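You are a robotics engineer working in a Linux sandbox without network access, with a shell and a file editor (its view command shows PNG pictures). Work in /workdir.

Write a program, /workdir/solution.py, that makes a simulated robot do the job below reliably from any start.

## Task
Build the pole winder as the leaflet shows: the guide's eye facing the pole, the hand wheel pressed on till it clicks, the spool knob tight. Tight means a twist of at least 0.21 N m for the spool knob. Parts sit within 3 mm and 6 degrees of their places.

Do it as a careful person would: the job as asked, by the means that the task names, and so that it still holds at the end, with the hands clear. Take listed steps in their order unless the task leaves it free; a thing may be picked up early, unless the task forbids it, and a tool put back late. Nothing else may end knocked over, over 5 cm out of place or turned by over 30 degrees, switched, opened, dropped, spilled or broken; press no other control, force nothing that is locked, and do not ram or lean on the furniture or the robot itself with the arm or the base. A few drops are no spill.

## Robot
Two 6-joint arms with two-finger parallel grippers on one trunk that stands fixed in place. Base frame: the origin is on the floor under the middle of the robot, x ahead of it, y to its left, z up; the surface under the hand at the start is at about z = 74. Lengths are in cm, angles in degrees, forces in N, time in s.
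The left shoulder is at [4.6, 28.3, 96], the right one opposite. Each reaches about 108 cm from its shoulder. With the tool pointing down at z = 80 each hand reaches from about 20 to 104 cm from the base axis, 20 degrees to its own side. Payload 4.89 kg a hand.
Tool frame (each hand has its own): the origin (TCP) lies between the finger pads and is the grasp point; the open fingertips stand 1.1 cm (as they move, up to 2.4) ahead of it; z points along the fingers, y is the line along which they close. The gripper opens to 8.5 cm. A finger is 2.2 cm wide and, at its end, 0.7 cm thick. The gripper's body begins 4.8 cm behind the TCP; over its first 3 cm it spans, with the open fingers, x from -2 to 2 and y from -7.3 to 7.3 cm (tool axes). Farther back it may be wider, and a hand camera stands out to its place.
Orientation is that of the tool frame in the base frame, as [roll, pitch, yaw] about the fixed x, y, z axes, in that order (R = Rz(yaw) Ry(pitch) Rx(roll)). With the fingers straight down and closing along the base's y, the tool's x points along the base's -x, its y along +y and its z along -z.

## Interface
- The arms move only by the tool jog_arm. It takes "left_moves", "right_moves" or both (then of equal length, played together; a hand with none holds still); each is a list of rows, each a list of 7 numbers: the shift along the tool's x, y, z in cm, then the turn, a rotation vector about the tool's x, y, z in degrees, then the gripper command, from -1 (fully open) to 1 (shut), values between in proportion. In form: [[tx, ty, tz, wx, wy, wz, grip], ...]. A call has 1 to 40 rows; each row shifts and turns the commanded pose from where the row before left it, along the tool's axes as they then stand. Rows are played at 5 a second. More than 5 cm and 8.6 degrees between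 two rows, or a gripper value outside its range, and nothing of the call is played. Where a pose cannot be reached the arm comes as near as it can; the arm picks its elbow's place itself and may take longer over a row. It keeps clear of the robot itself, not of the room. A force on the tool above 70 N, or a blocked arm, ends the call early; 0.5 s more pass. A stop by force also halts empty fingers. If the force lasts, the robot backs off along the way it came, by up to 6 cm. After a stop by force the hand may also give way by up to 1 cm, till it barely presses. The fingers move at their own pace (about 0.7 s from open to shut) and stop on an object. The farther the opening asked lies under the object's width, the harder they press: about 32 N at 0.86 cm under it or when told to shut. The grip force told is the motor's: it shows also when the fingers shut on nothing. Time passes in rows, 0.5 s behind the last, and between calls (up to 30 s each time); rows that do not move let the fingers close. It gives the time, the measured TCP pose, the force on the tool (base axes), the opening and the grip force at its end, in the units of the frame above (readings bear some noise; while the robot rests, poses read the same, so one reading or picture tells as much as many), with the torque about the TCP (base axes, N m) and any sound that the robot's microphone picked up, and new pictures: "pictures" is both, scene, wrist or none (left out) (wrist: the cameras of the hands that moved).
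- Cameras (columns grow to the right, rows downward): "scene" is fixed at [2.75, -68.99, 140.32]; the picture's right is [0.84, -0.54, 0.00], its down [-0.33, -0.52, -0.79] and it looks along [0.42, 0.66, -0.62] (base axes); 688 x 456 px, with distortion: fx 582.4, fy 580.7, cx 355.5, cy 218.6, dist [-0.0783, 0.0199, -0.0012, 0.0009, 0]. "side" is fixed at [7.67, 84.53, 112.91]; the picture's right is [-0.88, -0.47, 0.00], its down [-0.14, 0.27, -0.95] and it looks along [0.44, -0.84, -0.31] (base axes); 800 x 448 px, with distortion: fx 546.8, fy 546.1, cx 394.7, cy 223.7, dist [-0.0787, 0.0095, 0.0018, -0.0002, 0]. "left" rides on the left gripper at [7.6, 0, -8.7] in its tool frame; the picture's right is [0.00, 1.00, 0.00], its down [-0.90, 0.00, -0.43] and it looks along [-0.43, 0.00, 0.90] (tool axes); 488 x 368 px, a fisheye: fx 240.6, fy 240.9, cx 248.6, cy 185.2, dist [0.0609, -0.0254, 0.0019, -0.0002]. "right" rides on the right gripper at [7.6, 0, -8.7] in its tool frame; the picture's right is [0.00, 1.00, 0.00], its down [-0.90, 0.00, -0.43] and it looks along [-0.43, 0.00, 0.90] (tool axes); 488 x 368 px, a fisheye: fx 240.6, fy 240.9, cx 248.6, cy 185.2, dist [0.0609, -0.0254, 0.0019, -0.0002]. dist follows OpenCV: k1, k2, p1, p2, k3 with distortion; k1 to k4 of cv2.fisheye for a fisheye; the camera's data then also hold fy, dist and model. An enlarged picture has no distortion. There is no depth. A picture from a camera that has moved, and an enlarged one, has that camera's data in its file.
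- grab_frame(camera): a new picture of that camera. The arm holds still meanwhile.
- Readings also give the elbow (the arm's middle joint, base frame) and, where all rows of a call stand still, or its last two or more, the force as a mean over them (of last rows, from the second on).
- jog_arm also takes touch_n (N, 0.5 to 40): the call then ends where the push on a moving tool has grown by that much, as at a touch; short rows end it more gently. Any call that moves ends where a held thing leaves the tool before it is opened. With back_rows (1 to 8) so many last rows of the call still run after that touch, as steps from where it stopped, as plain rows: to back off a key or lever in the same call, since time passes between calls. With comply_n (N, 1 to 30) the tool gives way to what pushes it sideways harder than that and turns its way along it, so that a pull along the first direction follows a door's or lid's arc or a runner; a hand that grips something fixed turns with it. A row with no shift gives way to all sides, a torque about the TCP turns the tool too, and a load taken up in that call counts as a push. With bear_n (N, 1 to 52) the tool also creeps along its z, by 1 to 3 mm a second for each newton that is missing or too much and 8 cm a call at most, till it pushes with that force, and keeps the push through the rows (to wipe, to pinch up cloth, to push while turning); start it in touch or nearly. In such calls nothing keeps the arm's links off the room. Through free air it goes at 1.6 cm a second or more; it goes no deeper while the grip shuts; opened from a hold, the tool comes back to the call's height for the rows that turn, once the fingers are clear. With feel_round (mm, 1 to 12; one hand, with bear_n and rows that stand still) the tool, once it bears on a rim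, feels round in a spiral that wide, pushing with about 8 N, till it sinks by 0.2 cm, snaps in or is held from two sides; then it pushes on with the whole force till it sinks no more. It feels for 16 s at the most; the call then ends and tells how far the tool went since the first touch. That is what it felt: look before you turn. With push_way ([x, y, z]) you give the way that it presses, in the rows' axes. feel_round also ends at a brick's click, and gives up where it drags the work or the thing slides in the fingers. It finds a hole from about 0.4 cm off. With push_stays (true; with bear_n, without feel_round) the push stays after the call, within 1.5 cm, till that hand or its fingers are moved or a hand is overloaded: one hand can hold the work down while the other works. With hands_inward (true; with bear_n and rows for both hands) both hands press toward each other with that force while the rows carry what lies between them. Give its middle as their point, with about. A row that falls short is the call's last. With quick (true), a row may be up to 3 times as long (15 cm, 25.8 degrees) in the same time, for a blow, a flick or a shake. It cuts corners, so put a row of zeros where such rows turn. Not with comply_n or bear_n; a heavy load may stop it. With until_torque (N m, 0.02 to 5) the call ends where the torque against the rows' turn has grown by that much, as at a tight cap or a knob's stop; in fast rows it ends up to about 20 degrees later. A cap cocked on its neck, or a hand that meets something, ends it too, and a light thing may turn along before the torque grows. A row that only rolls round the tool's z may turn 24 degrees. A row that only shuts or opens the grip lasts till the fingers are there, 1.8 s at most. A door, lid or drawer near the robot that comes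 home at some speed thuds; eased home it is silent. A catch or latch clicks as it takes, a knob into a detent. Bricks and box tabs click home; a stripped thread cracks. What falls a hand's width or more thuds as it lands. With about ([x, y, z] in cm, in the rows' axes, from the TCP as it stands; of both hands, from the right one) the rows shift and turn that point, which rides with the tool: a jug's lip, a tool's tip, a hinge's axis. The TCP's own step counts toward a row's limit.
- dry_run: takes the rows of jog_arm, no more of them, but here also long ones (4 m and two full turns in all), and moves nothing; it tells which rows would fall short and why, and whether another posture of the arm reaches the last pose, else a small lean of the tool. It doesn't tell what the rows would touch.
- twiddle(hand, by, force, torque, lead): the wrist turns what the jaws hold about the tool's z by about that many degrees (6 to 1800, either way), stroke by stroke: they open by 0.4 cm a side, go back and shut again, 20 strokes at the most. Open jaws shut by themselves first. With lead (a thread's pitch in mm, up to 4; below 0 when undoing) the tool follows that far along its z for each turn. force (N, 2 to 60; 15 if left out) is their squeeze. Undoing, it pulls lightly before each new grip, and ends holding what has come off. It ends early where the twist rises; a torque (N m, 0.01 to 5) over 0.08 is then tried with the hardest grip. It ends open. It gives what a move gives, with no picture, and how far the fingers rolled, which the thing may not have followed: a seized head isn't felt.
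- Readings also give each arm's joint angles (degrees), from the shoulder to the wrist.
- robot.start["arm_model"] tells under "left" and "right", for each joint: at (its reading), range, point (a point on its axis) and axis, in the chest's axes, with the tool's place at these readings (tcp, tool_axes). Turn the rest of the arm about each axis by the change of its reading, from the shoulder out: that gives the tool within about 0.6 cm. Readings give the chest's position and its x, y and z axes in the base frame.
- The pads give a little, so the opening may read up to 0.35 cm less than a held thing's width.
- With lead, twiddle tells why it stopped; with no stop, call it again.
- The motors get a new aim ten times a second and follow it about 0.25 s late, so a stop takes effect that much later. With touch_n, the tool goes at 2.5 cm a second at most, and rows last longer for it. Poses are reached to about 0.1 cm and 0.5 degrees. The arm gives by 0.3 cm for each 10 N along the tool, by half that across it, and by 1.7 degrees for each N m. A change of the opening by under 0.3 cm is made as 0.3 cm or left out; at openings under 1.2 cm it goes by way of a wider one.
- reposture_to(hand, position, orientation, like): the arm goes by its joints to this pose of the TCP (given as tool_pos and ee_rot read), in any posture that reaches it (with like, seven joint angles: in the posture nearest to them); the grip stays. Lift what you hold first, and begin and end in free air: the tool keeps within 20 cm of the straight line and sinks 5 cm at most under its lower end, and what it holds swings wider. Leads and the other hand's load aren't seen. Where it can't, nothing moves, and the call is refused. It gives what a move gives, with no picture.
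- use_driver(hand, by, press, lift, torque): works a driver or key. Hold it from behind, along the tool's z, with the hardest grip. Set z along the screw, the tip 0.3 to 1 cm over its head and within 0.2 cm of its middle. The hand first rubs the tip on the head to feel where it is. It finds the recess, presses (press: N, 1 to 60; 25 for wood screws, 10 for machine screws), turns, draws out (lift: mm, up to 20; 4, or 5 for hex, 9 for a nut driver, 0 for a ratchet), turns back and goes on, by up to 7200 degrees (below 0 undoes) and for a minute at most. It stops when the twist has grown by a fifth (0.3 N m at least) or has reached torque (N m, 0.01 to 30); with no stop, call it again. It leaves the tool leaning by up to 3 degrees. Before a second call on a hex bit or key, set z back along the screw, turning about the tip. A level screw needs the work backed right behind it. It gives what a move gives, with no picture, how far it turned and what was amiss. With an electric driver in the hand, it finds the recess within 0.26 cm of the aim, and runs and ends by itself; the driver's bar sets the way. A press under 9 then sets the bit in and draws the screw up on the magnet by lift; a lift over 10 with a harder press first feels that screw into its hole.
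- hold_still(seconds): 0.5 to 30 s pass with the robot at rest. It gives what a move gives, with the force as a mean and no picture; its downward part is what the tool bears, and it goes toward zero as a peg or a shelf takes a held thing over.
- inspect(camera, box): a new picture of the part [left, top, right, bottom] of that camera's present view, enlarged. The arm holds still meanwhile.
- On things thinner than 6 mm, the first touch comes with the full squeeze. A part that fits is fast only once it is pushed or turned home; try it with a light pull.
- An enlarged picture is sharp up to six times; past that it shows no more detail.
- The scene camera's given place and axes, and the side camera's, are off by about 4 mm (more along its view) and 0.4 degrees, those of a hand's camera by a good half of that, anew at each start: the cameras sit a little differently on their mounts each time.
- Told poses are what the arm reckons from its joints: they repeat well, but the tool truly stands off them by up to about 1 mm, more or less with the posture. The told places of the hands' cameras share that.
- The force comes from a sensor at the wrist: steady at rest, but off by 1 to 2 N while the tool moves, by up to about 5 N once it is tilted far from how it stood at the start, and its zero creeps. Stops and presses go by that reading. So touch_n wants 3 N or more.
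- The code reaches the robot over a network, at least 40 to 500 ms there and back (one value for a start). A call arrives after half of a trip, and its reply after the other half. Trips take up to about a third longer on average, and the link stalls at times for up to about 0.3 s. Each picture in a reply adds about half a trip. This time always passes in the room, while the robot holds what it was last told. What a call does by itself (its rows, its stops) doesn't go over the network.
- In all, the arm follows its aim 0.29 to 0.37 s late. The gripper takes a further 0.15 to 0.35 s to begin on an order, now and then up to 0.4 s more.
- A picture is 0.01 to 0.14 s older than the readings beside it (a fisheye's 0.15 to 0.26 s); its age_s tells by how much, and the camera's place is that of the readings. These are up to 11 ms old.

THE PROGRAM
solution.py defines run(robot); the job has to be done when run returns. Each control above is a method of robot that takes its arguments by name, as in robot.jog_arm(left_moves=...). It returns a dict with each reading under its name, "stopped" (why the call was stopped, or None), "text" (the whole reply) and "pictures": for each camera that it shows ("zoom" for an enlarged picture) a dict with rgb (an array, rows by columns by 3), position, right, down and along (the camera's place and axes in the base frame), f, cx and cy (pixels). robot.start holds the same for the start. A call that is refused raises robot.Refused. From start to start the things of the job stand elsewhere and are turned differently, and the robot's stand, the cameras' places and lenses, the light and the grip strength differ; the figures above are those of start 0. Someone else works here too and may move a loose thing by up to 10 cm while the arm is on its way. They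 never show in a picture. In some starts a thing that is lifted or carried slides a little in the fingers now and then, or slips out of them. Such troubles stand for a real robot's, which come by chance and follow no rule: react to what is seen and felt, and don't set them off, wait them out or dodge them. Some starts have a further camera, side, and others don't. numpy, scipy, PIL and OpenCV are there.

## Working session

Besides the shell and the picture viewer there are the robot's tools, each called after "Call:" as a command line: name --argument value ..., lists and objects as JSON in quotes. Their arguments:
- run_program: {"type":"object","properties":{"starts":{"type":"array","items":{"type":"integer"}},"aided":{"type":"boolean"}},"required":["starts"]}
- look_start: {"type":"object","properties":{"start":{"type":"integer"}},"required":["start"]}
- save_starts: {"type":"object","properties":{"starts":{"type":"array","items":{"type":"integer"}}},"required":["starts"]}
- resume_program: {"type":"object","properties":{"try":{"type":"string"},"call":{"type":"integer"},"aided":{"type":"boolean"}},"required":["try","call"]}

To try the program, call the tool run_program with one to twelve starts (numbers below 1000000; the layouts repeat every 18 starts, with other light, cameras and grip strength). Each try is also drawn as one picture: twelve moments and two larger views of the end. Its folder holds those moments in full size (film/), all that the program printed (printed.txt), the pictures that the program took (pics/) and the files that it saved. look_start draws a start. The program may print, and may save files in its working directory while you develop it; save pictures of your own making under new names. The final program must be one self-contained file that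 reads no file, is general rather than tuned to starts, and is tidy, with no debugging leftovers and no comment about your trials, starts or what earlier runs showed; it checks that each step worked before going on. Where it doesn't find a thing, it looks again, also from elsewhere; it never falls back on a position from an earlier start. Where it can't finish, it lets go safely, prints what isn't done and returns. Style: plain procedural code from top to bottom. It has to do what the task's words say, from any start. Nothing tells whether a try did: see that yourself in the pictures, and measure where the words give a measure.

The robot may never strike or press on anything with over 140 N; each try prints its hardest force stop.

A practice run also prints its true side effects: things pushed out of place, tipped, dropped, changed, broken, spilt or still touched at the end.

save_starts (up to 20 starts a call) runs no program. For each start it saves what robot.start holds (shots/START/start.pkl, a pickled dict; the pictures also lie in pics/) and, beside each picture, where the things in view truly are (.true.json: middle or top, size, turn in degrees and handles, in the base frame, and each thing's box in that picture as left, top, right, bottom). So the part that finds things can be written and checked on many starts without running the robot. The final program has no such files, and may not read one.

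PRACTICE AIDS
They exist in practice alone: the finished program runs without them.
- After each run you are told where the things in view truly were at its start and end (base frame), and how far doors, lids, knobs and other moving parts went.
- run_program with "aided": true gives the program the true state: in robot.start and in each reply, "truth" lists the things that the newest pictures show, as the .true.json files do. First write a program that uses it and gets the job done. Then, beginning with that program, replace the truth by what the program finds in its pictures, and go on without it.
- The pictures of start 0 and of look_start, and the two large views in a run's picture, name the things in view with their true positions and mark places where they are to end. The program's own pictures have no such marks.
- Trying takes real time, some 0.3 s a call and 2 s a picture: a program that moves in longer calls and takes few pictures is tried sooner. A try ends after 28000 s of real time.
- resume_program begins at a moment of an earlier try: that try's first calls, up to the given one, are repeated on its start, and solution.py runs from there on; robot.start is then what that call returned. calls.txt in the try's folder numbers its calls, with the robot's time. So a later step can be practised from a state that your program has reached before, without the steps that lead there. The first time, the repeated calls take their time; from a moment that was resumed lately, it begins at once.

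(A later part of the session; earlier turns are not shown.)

```bash
cd /workdir; cat src/g_plan.py
```

```text
# ---------------------------------------------------------------- keeping clear of things

TOUCHING = 100.0


def other_hand(hand):
    return HANDS[1 - HANDS.index(hand)]


def balls_at(hand, joints, carried):
    """For a stack of joint angles: balls that cover the arm and these balls that ride with the tool."""
    tools, arm = arm_at(hand, joints)
    riding = np.tile(carried, (len(tools), 1, 1))
    riding[..., :3] = carried[:, :3] @ tools[:, :3, :3].transpose(0, 2, 1) + tools[:, None, :3, 3]
    return np.concatenate([arm, riding], axis=1)


def carried_by(hand):
    """Balls in the tool frame that cover the gripper as it is now and what it holds."""
    balls = hand_balls(opening(hand))
    if hand in held:
        shape = shape_named(held[hand]["name"])
        points = apply(held[hand]["seat"], np.vstack([shape["skin"][::2, :3], shape["edges"][::4, :3]]))
        balls = np.vstack([balls, np.column_stack([points, np.zeros(len(points))])])
    return balls


def arm_solids(hand):
    balls = balls_at(hand, joints_for(hand, tool(hand)[None]), hand_balls(opening(hand)))[0]
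    return np.array([rod(BLACK, r, (z - r, z + r), x, y) for x, y, z, r in balls if r > 1.2])


def side_wall(hand):
    """How far out to its side an arm may go: a little past the board's end, for furniture may stand beyond."""
    side, board = side_of(hand), things.get("board", pose(turn=-90 * Z))
    shoulder = apply(inverse(board), SHOULDER * [1, side, 1])
    limit = max(SHAPES["board"]["size"][0] / 2 + 19, 17 - side * shoulder[0])
    return np.array([box(SLATE, (-side * limit, -side * 300), 300, 300)]), board


def obstacles(hand, *skipped):
    """What this arm must not touch, as (solids, pose). Till it is found, the leaflet may be anywhere behind
    the board."""
    table = level["board"] - BOARD_THICK
    room = [box(SLATE, 300, 300, (0, table)), box(BLACK, (-20, 19), 62, (0, 82)), box(BLACK, (-20, 11), 12, (0, 170))]
    fixed = [(np.array([solid]), np.eye(4)) for solid in room]
    fixed += [side_wall(hand), (arm_solids(other_hand(hand)), np.eye(4))]
    if "board" not in things:
        return fixed + [(np.array([box(SLATE, (35, 300), 300, (0, table + 27))]), np.eye(4))]
    board = things["board"]
    if "leaflet" in things:
        leaflet = np.array([box(WHITE, 22, 15.5, (-12, 0.5))]), things["leaflet"]
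    else:
        leaflet = np.array([box(WHITE, 38, (0, 30), (-12, 0))]), board @ pose((0, 16, -BOARD_THICK), LEAFLET_LEAN * X)
    wall = np.array([box(WHITE, 300, (40, 300), (0, 300))]), board
    return fixed + [leaflet, wall, (SHAPES["board"]["solids"], board), *others_than(*skipped)]


def crowding(balls, about, berth=0.3):
    """For a stack of sets of balls: a cost that grows as they come near the obstacles about them."""
    flat = balls.reshape(-1, 4)
    wanted = berth + 0.5 * flat[:, 3]
    cost = np.zeros(len(balls))
    for solids, T in about:
        local = apply(inverse(T), flat[:, :3])
        low, high = (solids[:, :3] - solids[:, 3:6]).min(0), (solids[:, :3] + solids[:, 3:6]).max(0)
        near = np.maximum(low - local, local - high).max(1) < flat[:, 3] + wanted
        room, each = distance(local[near], solids) - flat[near, 3], np.zeros(len(flat))
        each[near] = np.maximum(1 - room / wanted[near], 0) ** 2 + TOUCHING * (room < 0.05 + 0.12 * flat[near, 3])
        cost += each.reshape(balls.shape[:2]).max(1)
    return cost


def pose_costs(hand, tools, carried, about, berth=0.3):
    """For a stack of tool poses: how awkward each is for the arm; infinite if out of reach or touching something."""
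    joints = joints_for(hand, tools)
    room = joint_room(joints)
    cost = np.where(room > 0, np.maximum(1 - room / 20, 0) ** 2, np.inf)
    if (room > 0).any():
        cost[room > 0] += crowding(balls_at(hand, joints[room > 0], carried), about, berth)
    return np.where(cost < TOUCHING, cost, np.inf)


def has_room(hand, tools, width, *skipped):
    """Whether the hand, opened so far, would touch nothing in any of these poses."""
    tight = hand_balls(width) * [1, 1, 1, 0.85]
    return np.isfinite(pose_costs(hand, np.array(tools), tight, obstacles(hand, *skipped))).all()


def route(hand, goal):
    """Tool poses that lead to the goal, by even turns of the joints and as high as need be; None if none do."""
    tools = np.array([tool(hand), goal])
    ends = joints_for(hand, tools)
    if np.isnan(ends).any() or joint_room(ends)[1] < 0:
        return None
    about = obstacles(hand)
    out = np.linalg.norm(tools[:, :2, 3] - SHOULDER[:2] * [1, side_of(hand)], axis=1)
    routes = []
    for height in level["board"] + np.array([16, 21, 27, 34, 42, 0]):
        raised = ends - np.degrees(np.maximum(height - tools[:, 2, 3], 0) / out)[:, None] * [0, 1, 0, 1, 0, 0]
        stops = [ends[0], *raised, ends[1]]
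        joints = np.vstack([np.linspace(a, b, int(np.abs((b - a) / [1, 1, 1, 2, 2, 4]).max() / 1.2) + 2)[1:]
                            for a, b in zip(stops, stops[1:])])
        cost = crowding(balls_at(hand, joints, carried_by(hand)), about, 2.5)
        if np.all(cost[np.argmax(cost < TOUCHING):] < TOUCHING) and not (routes and height == level["board"]):
            routes.append((cost.sum() + 0.06 * len(joints), len(routes), joints))
    return arm_at(hand, min(routes)[2])[0] if routes else None


# ---------------------------------------------------------------- choosing how to take and bring a part

# The lines along which the fingers may close on a part, the best first: a point, a direction and the width there.
GRIP_LINES = {
    "upright": [((0, 0, 8.0), Y, 5.6), ((0, 0, 6.8), X, 2.2)],
    "pan": [((x, 0, 1.5), Y, 5.6) for x in (0, 4, -4)],
    "bearing": [((0, 0, 1.0), X, 2.94), ((1.3, 0, 1.09), Y, 3.38)],
    "pole": [((0, 0, z), Y, 5.0) for z in (0.2, -3)],
    "keeper": [((0, 0, 0.8), Y, 5.6), ((0, 0, 0.8), X, 2.2)],
    "wheel": [((0, 0, 2.25), Y, 5.56)],
    "pad": [((0, 0, 0.75), Y, 4.0)],
    "spool": [((0, 0, 4.4), Y, 4.4)],
    "knob": [((0, 0, 1.15), Y, 3.14)],
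    "guide": [((0, 0, 6.2), Y, 1.6), ((0, 0, 3.8), X, 1.6)],
}
# Further lines, good only for getting a fallen part out of a tight spot.
ODD_LINES = {
    "upright": [*[((0, y, z), X, 2.2) for y in (0, 2.1) for z in (0.7, 3.7)], ((0, 2.1, 6.5), X, 2.2),
                ((0, 2.05, 9.1), X, 2.2), ((0, 2.03, 9.0), Y, 1.53), ((0, 0, 0.8), Y, 5.6), ((0, 0, 4.5), Y, 5.6)],
    "pan": [((7.3, 0, 1.5), Y, 5.6), ((0, 2.75, 1.5), Y, 0.1)],
    "keeper": [((0, 2, 0.8), X, 2.2)],
    "spool": [((0, 0, 2.7), Y, 3.94)],
    "guide": [((0, 0, 6.2), X, 1.6), ((0, 0, 3.8), Y, 1.6), ((0, 0, 1.0), X, 1.6), ((0, 0, 1.0), Y, 1.6)],
}
ODD = 6.0           # what it costs to use one of these
# Where on a finger's pad that line may end: how far from the fingertip, and how far beside the pad's middle.
ON_PAD = [(1.6, 0), (1.0, 0), (0.55, 0), (0.25, 0), (0.25, -0.85), (0.25, 0.85)]
SLACK = 1.2         # how much wider than a part the fingers open
HOVER = 9.0         # from how far back the hand looks at a part that it is about to take
STAND_OFF = 1.5     # how far a held part waits before its seat while it is looked at
RETREAT = 5.0       # how far the hand draws back from a part that it has let go


def grips_of(kind):
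    """The ways to hold a part: tool poses in its own frame, with the width and a cost for each."""
    shape = SHAPES[kind]
    if "grips" not in shape:
        grips = []
        lines = [(0.7 * rank, *line) for rank, line in enumerate(GRIP_LINES[kind])]
        for cost, point, across, width in lines + [(ODD, *line) for line in ODD_LINES.get(kind, ())]:
            for y, swing, (depth, aside) in product((across, -across), range(0, 360, 15), ON_PAD):
                z = apply(pose(turn=swing * across), -Z)
                T = pose(point + (depth - fingertip(width)) * z + aside * np.cross(y, z))
                T[:3, :3] = np.column_stack([np.cross(y, z), y, z])
                if crowding(hand_balls(width + 0.4)[None], [(shape["solids"], inverse(T))])[0] < TOUCHING:
                    grips.append((T, width, cost + 0.5 / depth + 2 * abs(aside)))
        shape["grips"] = [np.array(column) for column in zip(*grips)]
    return shape["grips"]


def likenesses(kind):
    """The turns that leave a part as it was."""
    shape = SHAPES[kind]
    turns = [pose(turn=yaw * Z) for yaw in range(0, 360, shape["spin"] or 15)]
    if kind in ("keeper", "pad", "spool"):
        turns += [T @ pose(2 * shape["middle"], OVER) for T in turns]
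    return np.array(turns)


def access(hand, name, T, way=Z, lift=6.0, retreat=HOVER, odd=False):
    """For each grip on a part at T: the least cost, and the likeness that gives it.

    The open hand must be free to come and go by retreat along its fingers, the shut one by lift along way.
    odd tells which of the odd grips may be used.
    """
    about = obstacles(hand, name)
    grips, widths, costs = grips_of(kind_of(name))
    turns = likenesses(kind_of(name))
    tools = (T @ turns)[:, None] @ grips
    tilt = np.degrees(np.arccos(np.clip(-tools[..., 2, 2], -1, 1)))
    across = np.maximum(-side_of(hand) * (tools[..., 1, 3] - 20 * tools[..., 1, 2]), 0)
    cost = np.where((tilt < 66) & ((costs < ODD) | odd), (tilt / 35) ** 2 + (across / 40) ** 2, np.inf)
    for width in set(widths):
        for back, out in ((0, 0), (2, 0), (4, 0), (retreat, 0), (0, 0.01), (0, lift / 2), (0, lift)):
            able = np.isfinite(cost) & (widths == width)
            fingers = hand_balls(width + (0.1 if out else SLACK))
            cost[able] += pose_costs(hand, shifted(tools[able] @ pose(-back * Z), out * way), fingers, about) / 2
    able = np.isfinite(cost)
    if able.any():
        sight = np.linspace((7.6, 0, -8.7, 0), (0, 0, 5, 0), 12)
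        joints = joints_for(hand, shifted(tools[able], lift * way))
        cost[able] += crowding(balls_at(hand, joints, sight)[:, -12:], about).clip(max=1)
    return cost.min(0), turns[cost.argmin(0)]


def best_carry(kind, takes, puts, straight=False):
    """The best hand and grip that suit both ends of a carry, given each hand's access there; None if none do."""
    grips, widths, costs = grips_of(kind)
    costs = np.where(straight & ((grips[:, 2, 2] > -0.99) | (np.abs(grips[:, 0, 3]) > 0.1)), np.inf, costs)
    totals = {hand: costs + takes[hand][0] + puts[hand][0] for hand in puts}
    hand = min(totals, key=lambda hand: totals[hand].min())
    k = totals[hand].argmin()
    if np.isinf(totals[hand][k]):
        return None
    return dict(hand=hand, width=widths[k], cost=totals[hand][k], grip=grips[k], take=takes[hand][1][k],
                put=puts[hand][1][k])


def spare_places(name, near):
    """Poses in which a part could stand on a free spot of the board, the likeliest to serve first."""
    shape, others = shape_named(name), others_than(name)
    spots = apply(things["board"], [(x, y, 1) for x in range(-38, 39, 2) for y in range(-11, 12, 2)])
    room = np.min([distance(apply(inverse(T), spots), solids) for solids, T in others_than()], axis=0)
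    merit = np.minimum(room - shape["size"][:2].min() / 2, 4) - 0.1 * np.linalg.norm(spots - near, axis=1)
    best = []
    for _ in range(7):
        best.append(spots[merit.argmax()])
        merit[np.linalg.norm(spots - best[-1], axis=1) < 7] = -np.inf
    for turn in [turn for turn in shape["usual"] + shape["fallen"] if turn in (FLAT, ON_BACK, ON_SIDE)]:
        for yaw, spot in product((0,) if shape["spin"] == 0 and turn == FLAT else (0, 90, 180, 270, 45, 135), best):
            T = pose((*spot[:2], 0), yaw * Z) @ resting(shape, turn, level["board"])
            skin_balls = np.column_stack([apply(T, shape["skin"][:, :3]), np.full(len(shape["skin"]), 0.6)])
            if crowding(skin_balls[None], others)[0] < TOUCHING:
                yield T


def plan_carry(name, goal, way, depth, hands, odd=False):
    """How to bring a part to its goal or, where no grip suits both ends, to a "spare" place from which one does.
    A fallen part may first be laid down in such a way that it can be set upright. None if there is no way."""
    kind, straight = kind_of(name), name == "knob"
    takes = {hand: access(hand, name, things[name], odd=odd) for hand in HANDS}
    puts = {hand: access(hand, name, goal, way, depth + STAND_OFF, RETREAT) for hand in hands}
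    direct = best_carry(kind, takes, puts, straight)
    if direct or not all(any(np.isfinite(cost).any() for cost, _ in ends.values()) for ends in (takes, puts)):
        return direct
    totals = {hand: takes[hand][0] + grips_of(kind)[2] for hand in HANDS}
    useful = {hand: np.isfinite(total) & (total <= np.sort(total)[:60].max()) for hand, total in totals.items()}
    plans = []
    for spare in spare_places(name, (goal[:3, 3] + middle_of(name)) / 2):
        there = {hand: access(hand, name, spare, odd=useful[hand]) for hand in HANDS}
        first, second = best_carry(kind, takes, there), best_carry(kind, there, puts, straight)
        if first and not second and max(things[name][2, 2], spare[2, 2]) < 0.5:
            first["cost"] += 5
            upright = pose((*spare[:2, 3], level["board"]))
            second = best_carry(kind, there, {hand: access(hand, name, upright) for hand in HANDS})
        if first and second:
            plans.append(dict(first, spare=spare, cost=first["cost"] + second["cost"]))
        if len(plans) == 10:
            break
    return min(plans, key=lambda plan: plan["cost"], default=None)
```

```bash
cd /workdir; cat src/h_look.py
```

```text
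# ---------------------------------------------------------------- moving about and looking

def travel(hand, goal):
    """Brings the tool to the goal round everything known; False if it didn't get there."""
    poses = route(hand, goal)
    return poses is not None and move(hand, list(poses), 4.5)


def park(hand):
    """Takes a hand up and out to its side."""
    spots = [(44, 48), (44, 43), (34, 38), (52, 38), (34, 34), (34, 30)]
    goals = np.array([pose((x, side_of(hand) * y, 112), 180 * Y) for x, y in spots])
    costs = pose_costs(hand, goals, carried_by(hand), obstacles(hand)) + 0.5 * np.arange(len(goals))
    goals = goals[np.argsort(costs)[:np.isfinite(costs).sum()]]
    for _ in range(2):
        if any(gap(tool(hand), goal)[0] < 3 or travel(hand, goal) for goal in goals):
            return
        move(hand, [shifted(tool(hand), np.clip(112 - tool(hand)[2, 3], 0, 8) * Z)], touch_n=15)


def camera_pose(pic):
    u, _, v = np.linalg.svd(np.column_stack([pic["right"], pic["down"], pic["along"]]))
    T = pose(pic["position"])
    T[:3, :3] = u @ v
    return T


def picture(hand, points):
    """An enlarged picture, from where the hand's camera is, that takes in these points."""
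    lens = link["robot"].start["pictures"][hand]
    v = apply(inverse(tool(hand) @ CAMERA), points)
    aside = np.linalg.norm(v[:, :2], axis=1, keepdims=True) + 1e-9
    off = np.arctan2(aside, v[:, 2:])
    pixels = [lens["cx"], lens["cy"]] + lens["f"] * off * (1 + lens["dist"][0] * off ** 2) * v[:, :2] / aside
    size = np.array(lens["rgb"].shape[1::-1]) - 1
    low, high = np.clip([pixels.min(0), pixels.max(0)], 0, size)
    half = np.clip((high - low).max() / 2 + 5, 42, 140)
    middle = np.clip((low + high) / 2, half, size - half)
    pic = call("inspect", camera=hand, box=[int(p) for p in (*(middle - half), *(middle + half))])["pictures"]["zoom"]
    pic.update(hand=hand, told=camera_pose(pic), fingers=[(hand_solids(opening(h)), tool(h)) for h in HANDS])
    pic["T"] = pic["told"] @ mount[hand]
    return pic


def points_of(name, T, margin=0.0):
    """Points that span a thing at this pose, with a margin."""
    shape = shape_named(name)
    points = apply(T, shape["skin"][::1 + len(shape["skin"]) // 40, :3])
    corners = apply(T, shape["middle"] + (shape["size"] / 2 + margin) * list(product(SIDES, repeat=3)))
    return np.vstack([points, corners]) if margin else points


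def take_view(hand, points, far, earlier, subject, lowest=0):
    """Aims the hand's camera at the points from far off, from a new side that shows the subject; False if it can't.
    The hand stays higher than lowest."""
    middle = (points.min(0) + points.max(0)) / 2
    screens = [(hand_solids(opening(other_hand(hand))), tool(other_hand(hand))), *others_than()]
    tools, costs = [], []
    for tilt, azimuth in [(0, 0), *product((18, 36, 52), range(0, 360, 30))]:
        view = pose(middle, azimuth * Z) @ pose(turn=(180 - tilt) * Y) @ pose(-far * Z)
        unseen = np.any([hidden(apply(inverse(T), subject), apply(inverse(T), view[:3, 3]), solids)
                         for solids, T in screens], axis=0).mean() if len(subject) else 0
        alike = [np.exp(-(angle(pic["T"][:3, 3] - middle, -view[:3, 2]) / 40) ** 2) for pic in earlier]
        for roll in range(0, 360, 45):
            tools.append(view @ pose(turn=roll * Z) @ pose(turn=8 * Y) @ pose(-CAMERA[:3, 3]))
            costs.append(4 * unseen + 3 * sum(alike) + (tilt / 60) ** 2 + gap(tool(hand), tools[-1])[1] / 300)
    below = np.array([box(SLATE, (25, 300), 300, (-1, lowest))]), np.eye(4)
    costs = costs + pose_costs(hand, np.array(tools), carried_by(hand), [*obstacles(hand), below], 3.0)
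    return any(travel(hand, tools[k]) for k in np.argsort(costs)[:8] if np.isfinite(costs[k]))


def look(hand, points, far, earlier=()):
    """Pictures (one or none) of the points from a new side, and from higher than any loose part."""
    subject = around(points.mean(0) + Z, 1.5) if np.ptp(points[:, 0]) < 20 else ()
    return [picture(hand, points)] if take_view(hand, points, far, earlier, subject, level["board"] + 12) else []


def look_over(spot, radius, far, earlier=()):
    """Pictures (one or none) of the table about a spot, by the nearer hand that is free."""
    for hand in sorted(set(HANDS) - set(held), key=lambda hand: -side_of(hand) * spot[1]):
        if other_hand(hand) not in held:
            park(other_hand(hand))
        pics = look(hand, around(spot, radius), far, earlier)
        if pics:
            return pics
    return []


def two_looks(spot, radius, far):
    first = look_over(spot, radius, far)
    return first + look_over(spot, radius, far, first)


def detect(name, pics, middle, radius, fallen=False):
    """Notes where the pictures show a thing, after a closer look if they leave doubt; False if they don't show it."""
    shape, checked = shape_named(name), []
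    for match, T in candidates(name, pics, middle, radius, fallen):
        spot, views = apply(T, shape["middle"]), pics
        if match < FAINT or len(checked) == 4:
            break
        if any(np.linalg.norm(spot - other) < 3 for other in checked):
            continue
        checked.append(spot)
        if match < (1 if fallen else CLEAR):
            views = two_looks(spot, shape["size"].max() / 2 + 3, 32)
            match, T = [*candidates(name, views, spot, 3, fallen, [T]), (0, T)][0]
        if match > (CLEAR + CONVINCING) / 2:
            note(name, settled(name, T, views) if fallen else T)
            return True
    return False


def board_spots():
    return apply(things["board"], [(x, 0, 2) for x in (-32, -11, 11, 32)])


def find_board(pics):
    """Looks about the base for the board, adding to the pictures; False if it doesn't show."""
    for x, y in ((28, 0), (-28, 0), (36, 12), (-36, 12), (36, -12), (-36, -12)):
        pics += look_over(apply(things["base"], (x, y, 0)), 23, 50)
        found = candidates("board", pics, middle_of("base"), 40) if x < 0 else []
        if found and found[0][0] > CLEAR:
            break
    if not found or found[0][0] < FAINT:
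        return False
    board = found[0][1]
    things["board"] = board if board[:2, 1] @ board[:2, 3] > 0 else board @ pose(turn=180 * Z)
    return True


def find_base_and_board():
    """Looks about for the base and the board and calibrates both hand cameras on the base; gives the pictures."""
    pics = []
    for spot in ((56, 14), (56, -14), (86, 14), (86, -14), (45, 42), (45, -42), (85, 45), (85, -45)):
        pics += look_over(np.array([*spot, level["board"]]), 23, 50)
        if detect("base", pics, (65, 0), np.array([50, 65])):
            break
    if "base" not in things or not find_board(pics):
        return None
    close = []
    for hand in HANDS:
        park(other_hand(hand))
        own = []
        for _ in range(4):
            own += look(hand, around(apply(things["base"], BASE_TOP * Z), 14.5), 36, own)
        close += own
    things["base"] = [*candidates("base", close, middle_of("base"), 12), (0, things["base"])][0][1]
    calibrate(close)
    for pic in pics:
        pic["T"] = pic["told"] @ mount[pic["hand"]]
    things["board"][2, 3] = level["board"]
    things["board"] = fit(SHAPES["board"], things["board"], pics, STANDING, COARSE)
    return pics + close


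def survey():
    """Finds the base, the board and the loose parts; False without base and board."""
    pics = find_base_and_board()
    if pics is None:
        return False
    wanted = ("pole", "upright 1", "upright 2", "spool", "wheel", "keeper 1", "keeper 2", "pan", "bearing 1",
              "bearing 2", "pad", "knob", "guide")
    views = [[] for _ in board_spots()]
    for _ in range(3):
        for spot, earlier in zip(board_spots(), views):
            earlier += look_over(spot, 19, 40, earlier)
        for name in wanted:
            if name not in things:
                detect(name, pics + sum(views, []), middle_of("board"), 52)
            if name == "pole" and name in things and "rest" not in things:
                x, y, _ = things["pole"][:3, 2]
                things["rest"] = pose((*things["pole"][:2, 3], level["board"]), np.degrees(np.arctan2(y, x)) * Z)
        if all(name in things for name in wanted):
            break
    return True


def tell_pole_ends():
    """Looks closely at both ends of the pole, and notes it with its collar at the end that shows one."""
    both, collar = [things["pole"], things["pole"] @ pose(turn=OVER)], SHAPES["collar"]
    pics = [pic for T in both for pic in look_over(apply(T, COLLAR * Z), 7, 28)]
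    fits = [fit(SHAPES["pole"], T, pics, ROLLING, COARSE, others_than("pole")) for T in both]
    things["pole"] = max(fits, key=lambda T: quality(collar, T, pics, others_than()))


def search(name, near):
    """Looks for a part that is not where it was: near that place, then all over the board."""
    things.pop(name, None)
    pics = two_looks(near, 16, 36)
    if detect(name, pics, near, 20, fallen=True):
        return True
    for y in (0, 9, -9):
        for spot in sorted(board_spots() + y * things["board"][:3, 1], key=lambda spot: np.linalg.norm(spot - near)):
            pics += look_over(spot, 21, 44, pics[-1:] if y else ())
        if detect(name, pics, middle_of("board"), 58, fallen=True):
            return True
    return False


def find_knocked(name):
    """Looks whether the loose parts about a fallen one still lie as they did, and for those that don't."""
    spot = middle_of(name)
    about = [part for part in PARTS if part in things and part not in (name, "pole", *fitted)
             and np.linalg.norm(middle_of(part) - spot) < 14]
    pics = two_looks(spot, 16, 36) if about else []
    for part in about if pics else ():
        last_seen[part] = middle_of(part)
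        things[part] = fit(shape_named(part), things[part], pics, STANDING, COARSE, others_than(part))
        if belief(part, things[part], pics) < CLEAR:
            del things[part]
    for part in about:
        if part not in things:
            detect(part, pics, last_seen[part], 12, fallen=True)


def find_leaflet():
    pics = [pic for x in (-18, 0, 18) for pic in look_over(apply(things["board"], (x, 25, 8)), 24, 45)]
    found = candidates("leaflet", pics, apply(things["board"], (0, 28, 0)), 16)
    if found and found[0][0] > CONVINCING:
        things["leaflet"] = found[0][1]
```

```bash
cd /workdir; cat src/i_hands.py
```

```text
# ---------------------------------------------------------------- taking parts

def nearest_likeness(name, T, to):
    return min(T @ likenesses(kind_of(name)), key=lambda like: gap(like, to)[1])


def last_look(hand, name):
    """Notes a part's pose more exactly from where the hand is; gives the quality of the match."""
    shape, was = shape_named(name), things[name]
    pics = [picture(hand, points_of(name, was, 1.0))]
    lies_level = np.abs(was[2, :3]).max() > 0.998
    spread = ROLLING if name == "pole" else STANDING if lies_level else (0.3, 0.3, 0.1, 4, 4, 10)
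    starts = [was, *islice(scan(shape, shifted(was, middle_of(name) * [-1, -1, 0]), pics, middle_of(name), 1.5), 2)]
    T, match = best_fit(shape, starts, pics, spread, others_than(name))
    things[name] = nearest_likeness(name, T, was)
    return match


def holds(hand, width):
    return -0.6 < opening(hand) - width < 0.35 and reading[hand + "_gripper_force"] > 1.5


def let_go(hand, width):
    """Opens the fingers a little and draws the hand back along them."""
    held.pop(hand, None)
    set_opening(hand, width + SLACK)
    move(hand, [tool(hand) @ pose(-RETREAT * Z)], 1.5)


def close_on(hand, grasp, width, soft=False):
    """Leads the open hand in along its fingers and shuts it; False, and back out, if it doesn't hold that width."""
    if move(hand, [grasp @ pose(-4 * Z)], 2.0, touch_n=10) and move(hand, [grasp], 0.4, touch_n=7):
        set_opening(hand, width - 0.5 if soft else 0)
        if holds(hand, width):
            return True
    let_go(hand, width)
    return False


def take(name, plan, good_match):
    """Picks a part up as planned; False if it isn't where it was noted or doesn't come into the fingers."""
    hand, width, grip = plan["hand"], plan["width"], plan["take"] @ plan["grip"]
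    near = middle_of(name)
    order_opening(hand, width + SLACK)
    if not travel(hand, things[name] @ grip @ pose(-HOVER * Z)):
        return False
    if last_look(hand, name) < good_match:
        search(name, near)
        return False
    grasp = things[name] @ grip
    if not has_room(hand, [grasp], width + SLACK, name) or not close_on(hand, grasp, width, soft=name == "pad"):
        return False
    held[hand] = dict(name=name, width=width, seat=inverse(plan["grip"]))
    del things[name]
    move(hand, [shifted(grasp, 1.0 * Z), shifted(grasp, 6.0 * Z)], 1.5)
    return not has_lost(hand)


def steady(hand, name):
    """Holds a fitted part fast with this hand."""
    cost, turns = access(hand, name, things[name], lift=0, retreat=RETREAT)
    grips, widths, costs = grips_of(kind_of(name))
    k = np.argmin(cost + costs)
    grasp = things[name] @ turns[k] @ grips[k]
    order_opening(hand, widths[k] + SLACK)
    return np.isfinite(cost[k]) and travel(hand, grasp @ pose(-RETREAT * Z)) and close_on(hand, grasp, widths[k])


def in_hand(hand):
    return tool(hand) @ held[hand]["seat"]


def has_lost(hand):
    """Whether the held part has left the fingers; if so, the hand draws back and the spot is noted."""
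    if holds(hand, held[hand]["width"]):
        return False
    last_seen[held[hand]["name"]] = np.array([*in_hand(hand)[:2, 3], level["board"]])
    let_go(hand, held[hand]["width"])
    return True


# ---------------------------------------------------------------- seeing parts at their places
# A place is a dict: the "support" that takes the part, the part's "pose" in the support's frame, and the "depth"
# by which it slides in, against the support's z, to get there.

IN_FINGERS = (0.5, 0.1, 0.5, 0.07, 8, 0.07)


def aim(place, out=0.0):
    """The pose of a part that stands out so far from its place."""
    return things[place["support"]] @ pose(out * Z) @ place["pose"]


def way_out(place):
    return things[place["support"]][:3, 2]


def refit(name, pics, spread, screens=(), starts=()):
    """Brings a thing's pose up to date; False if the pictures don't show it near where it was."""
    T, match = best_fit(shape_named(name), [things[name], *starts], pics, spread, [*others_than(name), *screens])
    if match > CONVINCING:
        note(name, T)
    return match > CONVINCING


def pictures_of(points, hands):
    """Pictures of the points from where these hands are, and last a wide one of the base."""
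    return [picture(hand, points) for hand in hands] + [picture(hands[-1], points_of("base", things["base"]))]


def sight_support(support, pics, screens):
    """Brings the poses of the base and of a support up to date, and shifts each picture's camera so that it sees
    the support just there; False if the base doesn't show."""
    if support == "board":
        return True
    base = things["base"]
    moved = scan(SHAPES["base"], pose(base[2, 3] * Z), pics[-1:], base[:3, 3], 11)
    starts = [min(T, T @ pose(turn=180 * Z), key=lambda T: gap(T, base)[1]) for T in islice(moved, 2)]
    if not refit("base", pics, STANDING, screens, starts):
        return False
    if support != "base":
        play_ends = [things[support] @ pose(s * 0.4 * Z) for s in SIDES if support == "pole"]
        refit(support, pics, (0.15, 0.15, 0.01, 0.02, 0.02, 0.02), screens, play_ends)
    for pic in pics:
        seen = fit(shape_named(support), things[support], [pic], (0.1,) * 3 + (0.01,) * 3, FINE,
                   [*others_than(support), *screens])
        pic["T"] = things[support] @ inverse(seen) @ pic["T"]
    return True


def sight_held(hand, pics, least_gain=-1.0):
    """Brings the held part's seat in the fingers up to date: it may have slid or turned there. The seat stays as
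    it is unless another matches the pictures better by least_gain."""
    shape, others, seat = shape_named(held[hand]["name"]), others_than(), held[hand]["seat"]

    def fitting(T):
        T = fit(shape, T, pics, IN_FINGERS, COARSE + FINE, others, tool(hand))
        far, turn = gap(T @ pose(shape["middle"]), in_hand(hand) @ pose(shape["middle"]))
        return np.mean([quality(shape, T, [pic], others) for pic in pics]) - 0.04 * far - 0.0015 * turn, T

    fits = [fitting(in_hand(hand))]
    if fits[0][0] < 0.78 - max(least_gain, 0):
        slides = [x for x in np.arange(-4.9, 5, 0.7) if abs(x) < shape["size"].max() / 2]
        slips = [pose(1.5 * Z, turn * Y) @ pose((x, 0, z - 1.5))
                 for turn, x, z in product(range(-30, 31, 10), slides, np.arange(-0.7, 2.2, 0.7))]
        middle = apply(seat, shape["middle"])
        slips += [pose(middle, s * turn * Y) @ pose(-middle) for s in SIDES for turn in range(45, 106, 15)]
        fits += [fitting(T) for T in likeliest(shape, tool(hand) @ np.array(slips) @ seat, pics, others, 6)]
    match, seen = max(fits, key=lambda candidate: candidate[0])
    if match > fits[0][0] + least_gain:
        held[hand]["seat"] = inverse(tool(hand)) @ fitting(seen)[1]


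def sight_placed(name, place, pics):
    """Notes a part that stands at its place or a little off it; False if the pictures don't show it there."""
    shape = shape_named(name)
    sight_support(place["support"], pics, [(shape["solids"], aim(place))])
    starts = [aim(place, out) for out in np.arange(0.7, place["depth"], 0.7)]
    if name in ("pan", "pole"):
        length = np.eye(3)[shape["size"].argmax()]
        starts += [aim(place, 0.4) @ pose(s * by * length) for s in SIDES for by in (0.7, 1.4, 2.1)]
    things[name] = aim(place)
    if refit(name, pics, (0.3, 0.3, 0.3, 3, 3, 3), (), starts):
        return True
    del things[name]
    return False


def offset(name, place):
    """How far a part stands out of its place, how far beside it, and by how many degrees it is turned."""
    T, goal = things[name], aim(place)
    x, y, z = (T - goal)[:3, 3] @ things[place["support"]][:3, :3]
    return z, np.hypot(x, y), gap(T, goal)[1] if shape_named(name)["spin"] else angle(T[:3, 2], goal[:3, 2])


# ---------------------------------------------------------------- putting parts in

KNOB_TWIST = 0.21       # N m, the least that counts as tight
THREAD_PITCH = 1.25     # mm
THREAD_LENGTH = 0.65    # cm, by which the knob is screwed down
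LET_FALL = {"pad": 2.0}     # how far over its place a part is let go, for the hand to stay clear of the pole


def load(hand):
    """The force on the tool that comes of its touching something."""
    return np.array(reading[hand + "_wrist_force"]) - tare[hand]


def unload(hand, way):
    """Draws back along way until the tool hardly presses."""
    for _ in range(3):
        if load(hand) @ way > 4:
            move(hand, [shifted(tool(hand), 0.035 * (load(hand) @ way - 1) * way)], 0.15)


def slide_in(hand, goal, way, depth):
    """Leads the held part in against way; False if it won't go home. Where it binds, the hand gives way to the side;
    where it bears on the rim, the hand feels round for the fit."""
    def at(out):
        return shifted(goal, out * way) @ inverse(held[hand]["seat"])

    def left_to_go():
        return (in_hand(hand) - goal)[:3, 3] @ way

    def is_over_with():
        return left_to_go() < 0.15 or not holds(hand, held[hand]["width"])

    move(hand, [at(depth + STAND_OFF / 2), at(depth + 0.35)], 0.6, touch_n=10)
    for _ in range(4):
        out = left_to_go()
        stops = [tool(hand), at(max(out - 0.8, 0.3)), at(0.3), at(-0.3)] if out > 0.3 else [tool(hand), at(-0.3)]
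        rows = [row for a, b, step in zip(stops, stops[1:], (0.12, 0.4, 0.12)) for row in rows_through(hand, [a, b], step)]
        play(hand, rows + still(hand, 2), touch_n=8)
        out = left_to_go()
        for _ in range(8):
            if is_over_with() or load(hand) @ way > 12 or left_to_go() < out - 0.5:
                break
            aside = load(hand) - (load(hand) @ way) * way
            move(hand, [shifted(tool(hand), 0.02 * aside * (np.linalg.norm(aside) > 1.5) - 0.15 * way)], 0.1)
        if is_over_with():
            break
        if left_to_go() > out - 0.2:
            if left_to_go() < 0.45:
                break
            unload(hand, way)
            play(hand, still(hand, 5), bear_n=12, feel_round=3, push_way=[float(v) for v in -way @ tool(hand)[:3, :3]])
            if left_to_go() > out - 0.2:
                break
        goal = shifted(in_hand(hand), -left_to_go() * way)
    is_home = left_to_go() < 0.45
    unload(hand, way)
    return is_home


def press(hand, way):
    """Pushes against way, a little harder each time, till something clicks; False if nothing does."""
    for _ in range(10):
        if "snap" not in sounds and load(hand) @ way < 35:
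            play(hand, rows_through(hand, [tool(hand), shifted(tool(hand), -0.25 * way)], 0.1) + still(hand, 2))
    unload(hand, way)
    return "snap" in sounds


def press_wheel_on(hand, goal, way, depth):
    """Slides the wheel onto the pole, which the other hand holds, and presses it home: as it is held or, if it
    slides in the fingers, with their tips. False if it doesn't click."""
    helper = other_hand(hand)
    if not steady(helper, "pole"):
        return False
    width = opening(helper)
    sounds.clear()
    if slide_in(hand, goal, way, depth) and not press(hand, way):
        let_go(hand, held[hand]["width"])
        set_opening(hand, 0)
        tip = min(apply(tool(hand), [(s * 1.1, 0, fingertip(0.5)) for s in SIDES]), key=lambda point: point @ way)
        on_face = shifted(tool(hand), apply(goal, SHAPES["wheel"]["size"] * Z) - tip)
        move(hand, [shifted(on_face, 1.2 * way)], 0.5, touch_n=8)
        move(hand, [shifted(on_face, -0.5 * way)], 0.15, touch_n=5)
        press(hand, way)
    let_go(helper, width)
    return "snap" in sounds


def screw_knob_on(hand, goal, way, depth):
    """Sets the knob on its post and turns it down till it is tight; False, with the knob taken off again, if it
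    binds early or doesn't come tight."""
    if not slide_in(hand, shifted(goal, THREAD_LENGTH * way), way, depth - THREAD_LENGTH):
        return False
    rolled, whole_way = 0, 3600 * THREAD_LENGTH / THREAD_PITCH
    for margin in (1.55, 1.55, 1.55, 1.25):
        reply = call("twiddle", hand=hand, by=900, torque=margin * KNOB_TWIST, lead=THREAD_PITCH)
        rolled += reply["fingers rolled"]
        if reply["stopped"]:
            break
    if "twist" in (reply["stopped"] or "") and rolled > 0.8 * whole_way:
        return True
    for _ in range(2 + int(rolled / 700)):
        if call("twiddle", hand=hand, by=-700, lead=-THREAD_PITCH)["stopped"]:
            break
    set_opening(hand, 0)
    return False


def insert(hand, place):
    """Puts the held part into its place in the way that its kind asks for; False if it won't go home."""
    name, depth = held[hand]["name"], place["depth"]
    tare[hand] = np.array(reading[hand + "_wrist_force"])
    if place["support"] == "board":
        for out, step in ((0.8, 0.5), (-0.3, 0.12)):
            move(hand, [aim(place, out) @ inverse(held[hand]["seat"])], step, touch_n=5)
        return True
    if name not in ("wheel", "knob"):
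        over = LET_FALL.get(name, 0)
        return slide_in(hand, aim(place, over), way_out(place), depth - over)
    if (press_wheel_on if name == "wheel" else screw_knob_on)(hand, aim(place), way_out(place), depth):
        fastened.append(name)
    return name in fastened


def can_set_at(hand, place):
    """Whether the hand, as it holds the part now, can set it at this place and open there."""
    over = 0 if place["support"] == "board" else LET_FALL.get(held[hand]["name"], 0)
    tools = [aim(place, out) @ inverse(held[hand]["seat"]) for out in (over + 0.1, place["depth"] + STAND_OFF)]
    return has_room(hand, tools, held[hand]["width"] + 0.8)


def go_before(hand, place):
    """Brings the held part to where it waits before its place; False if it doesn't get there. The last stretch is
    straight, and begins with a look at how the part sits in the fingers."""
    def waiting(farther):
        return aim(place, place["depth"] + STAND_OFF + farther) @ inverse(held[hand]["seat"])

    out = (tool(hand) - waiting(0))[:3, 3] @ way_out(place)
    far, turn = gap(tool(hand), waiting(out))
    if far > 1.5 or turn > 15 or not -5 < out < 10:
        stretch = np.array([waiting(farther) for farther in range(1, 10)])
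        out = np.cumprod(np.isfinite(pose_costs(hand, stretch, carried_by(hand), obstacles(hand)))).sum()
        if not travel(hand, waiting(out)):
            return False
        sight_held(hand, [picture(hand, points_of(held[hand]["name"], in_hand(hand), 1.5))], 0.12)
    if not has_room(hand, [waiting(out), waiting(0)], held[hand]["width"]):
        return False
    return move(hand, [waiting(max(out, 0)), waiting(0)], 0.5, touch_n=10)


def put(hand, place):
    """Carries the held part to its place, puts it in and lets go; False if it is still held, was lost or isn't seen."""
    name, width, helper = held[hand]["name"], held[hand]["width"], other_hand(hand)
    views = []
    for _ in range(5):
        arrived = go_before(hand, place)
        if has_lost(hand):
            return False
        if not arrived:
            park(helper)
            continue
        meant = aim(place)
        site = np.vstack([points_of(name, meant, 1.5), points_of(name, in_hand(hand), 1.0)])
        hands = [hand]
        if take_view(helper, site, 30, [dict(T=tool(hand) @ CAMERA), *views], points_of(name, in_hand(hand))):
            hands.append(helper)
        pics = pictures_of(site, hands)
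        views.append(pics[-1])
        if not sight_support(place["support"], pics, [(shape_named(name)["solids"], in_hand(hand))]):
            continue
        sight_held(hand, pics[:len(hands)])
        if gap(aim(place), meant)[0] > 1.5:
            continue
        if not can_set_at(hand, place):
            park(helper)
            hands = [hand]
        if has_lost(hand) or not can_set_at(hand, place):
            return False
        if insert(hand, place) or hand not in held or not holds(hand, width):
            let_go(hand, width)
            last_seen[name] = aim(place)[:3, 3]
            return sight_placed(name, place, pictures_of(points_of(name, aim(place), 2.0), hands))
    go_before(hand, place)
    return False


def on_board_at(T):
    return dict(support="board", pose=inverse(things["board"]) @ T, depth=1.0)


def put_aside(hand):
    """Sets the held part down on a free spot of the board: squarely if it can, or else just as it is held."""
    name = held[hand]["name"]
    park(other_hand(hand))
    spots = list(spare_places(name, tool(hand)[:3, 3]))
    places = (on_board_at(T @ turn) for T in spots for turn in likenesses(kind_of(name)))
    for place in islice(filter(lambda place: can_set_at(hand, place), places), 3):
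        put(hand, place)
        if hand not in held:
            return
    for T in spots[:7]:
        if travel(hand, shifted(tool(hand), (T - in_hand(hand))[:3, 3] + 8 * Z)):
            break
    move(hand, [shifted(tool(hand), (level["board"] - tool(hand)[2, 3]) * Z)], 0.5, touch_n=5)
    last_seen[name] = in_hand(hand)[:3, 3]
    let_go(hand, held[hand]["width"])
```

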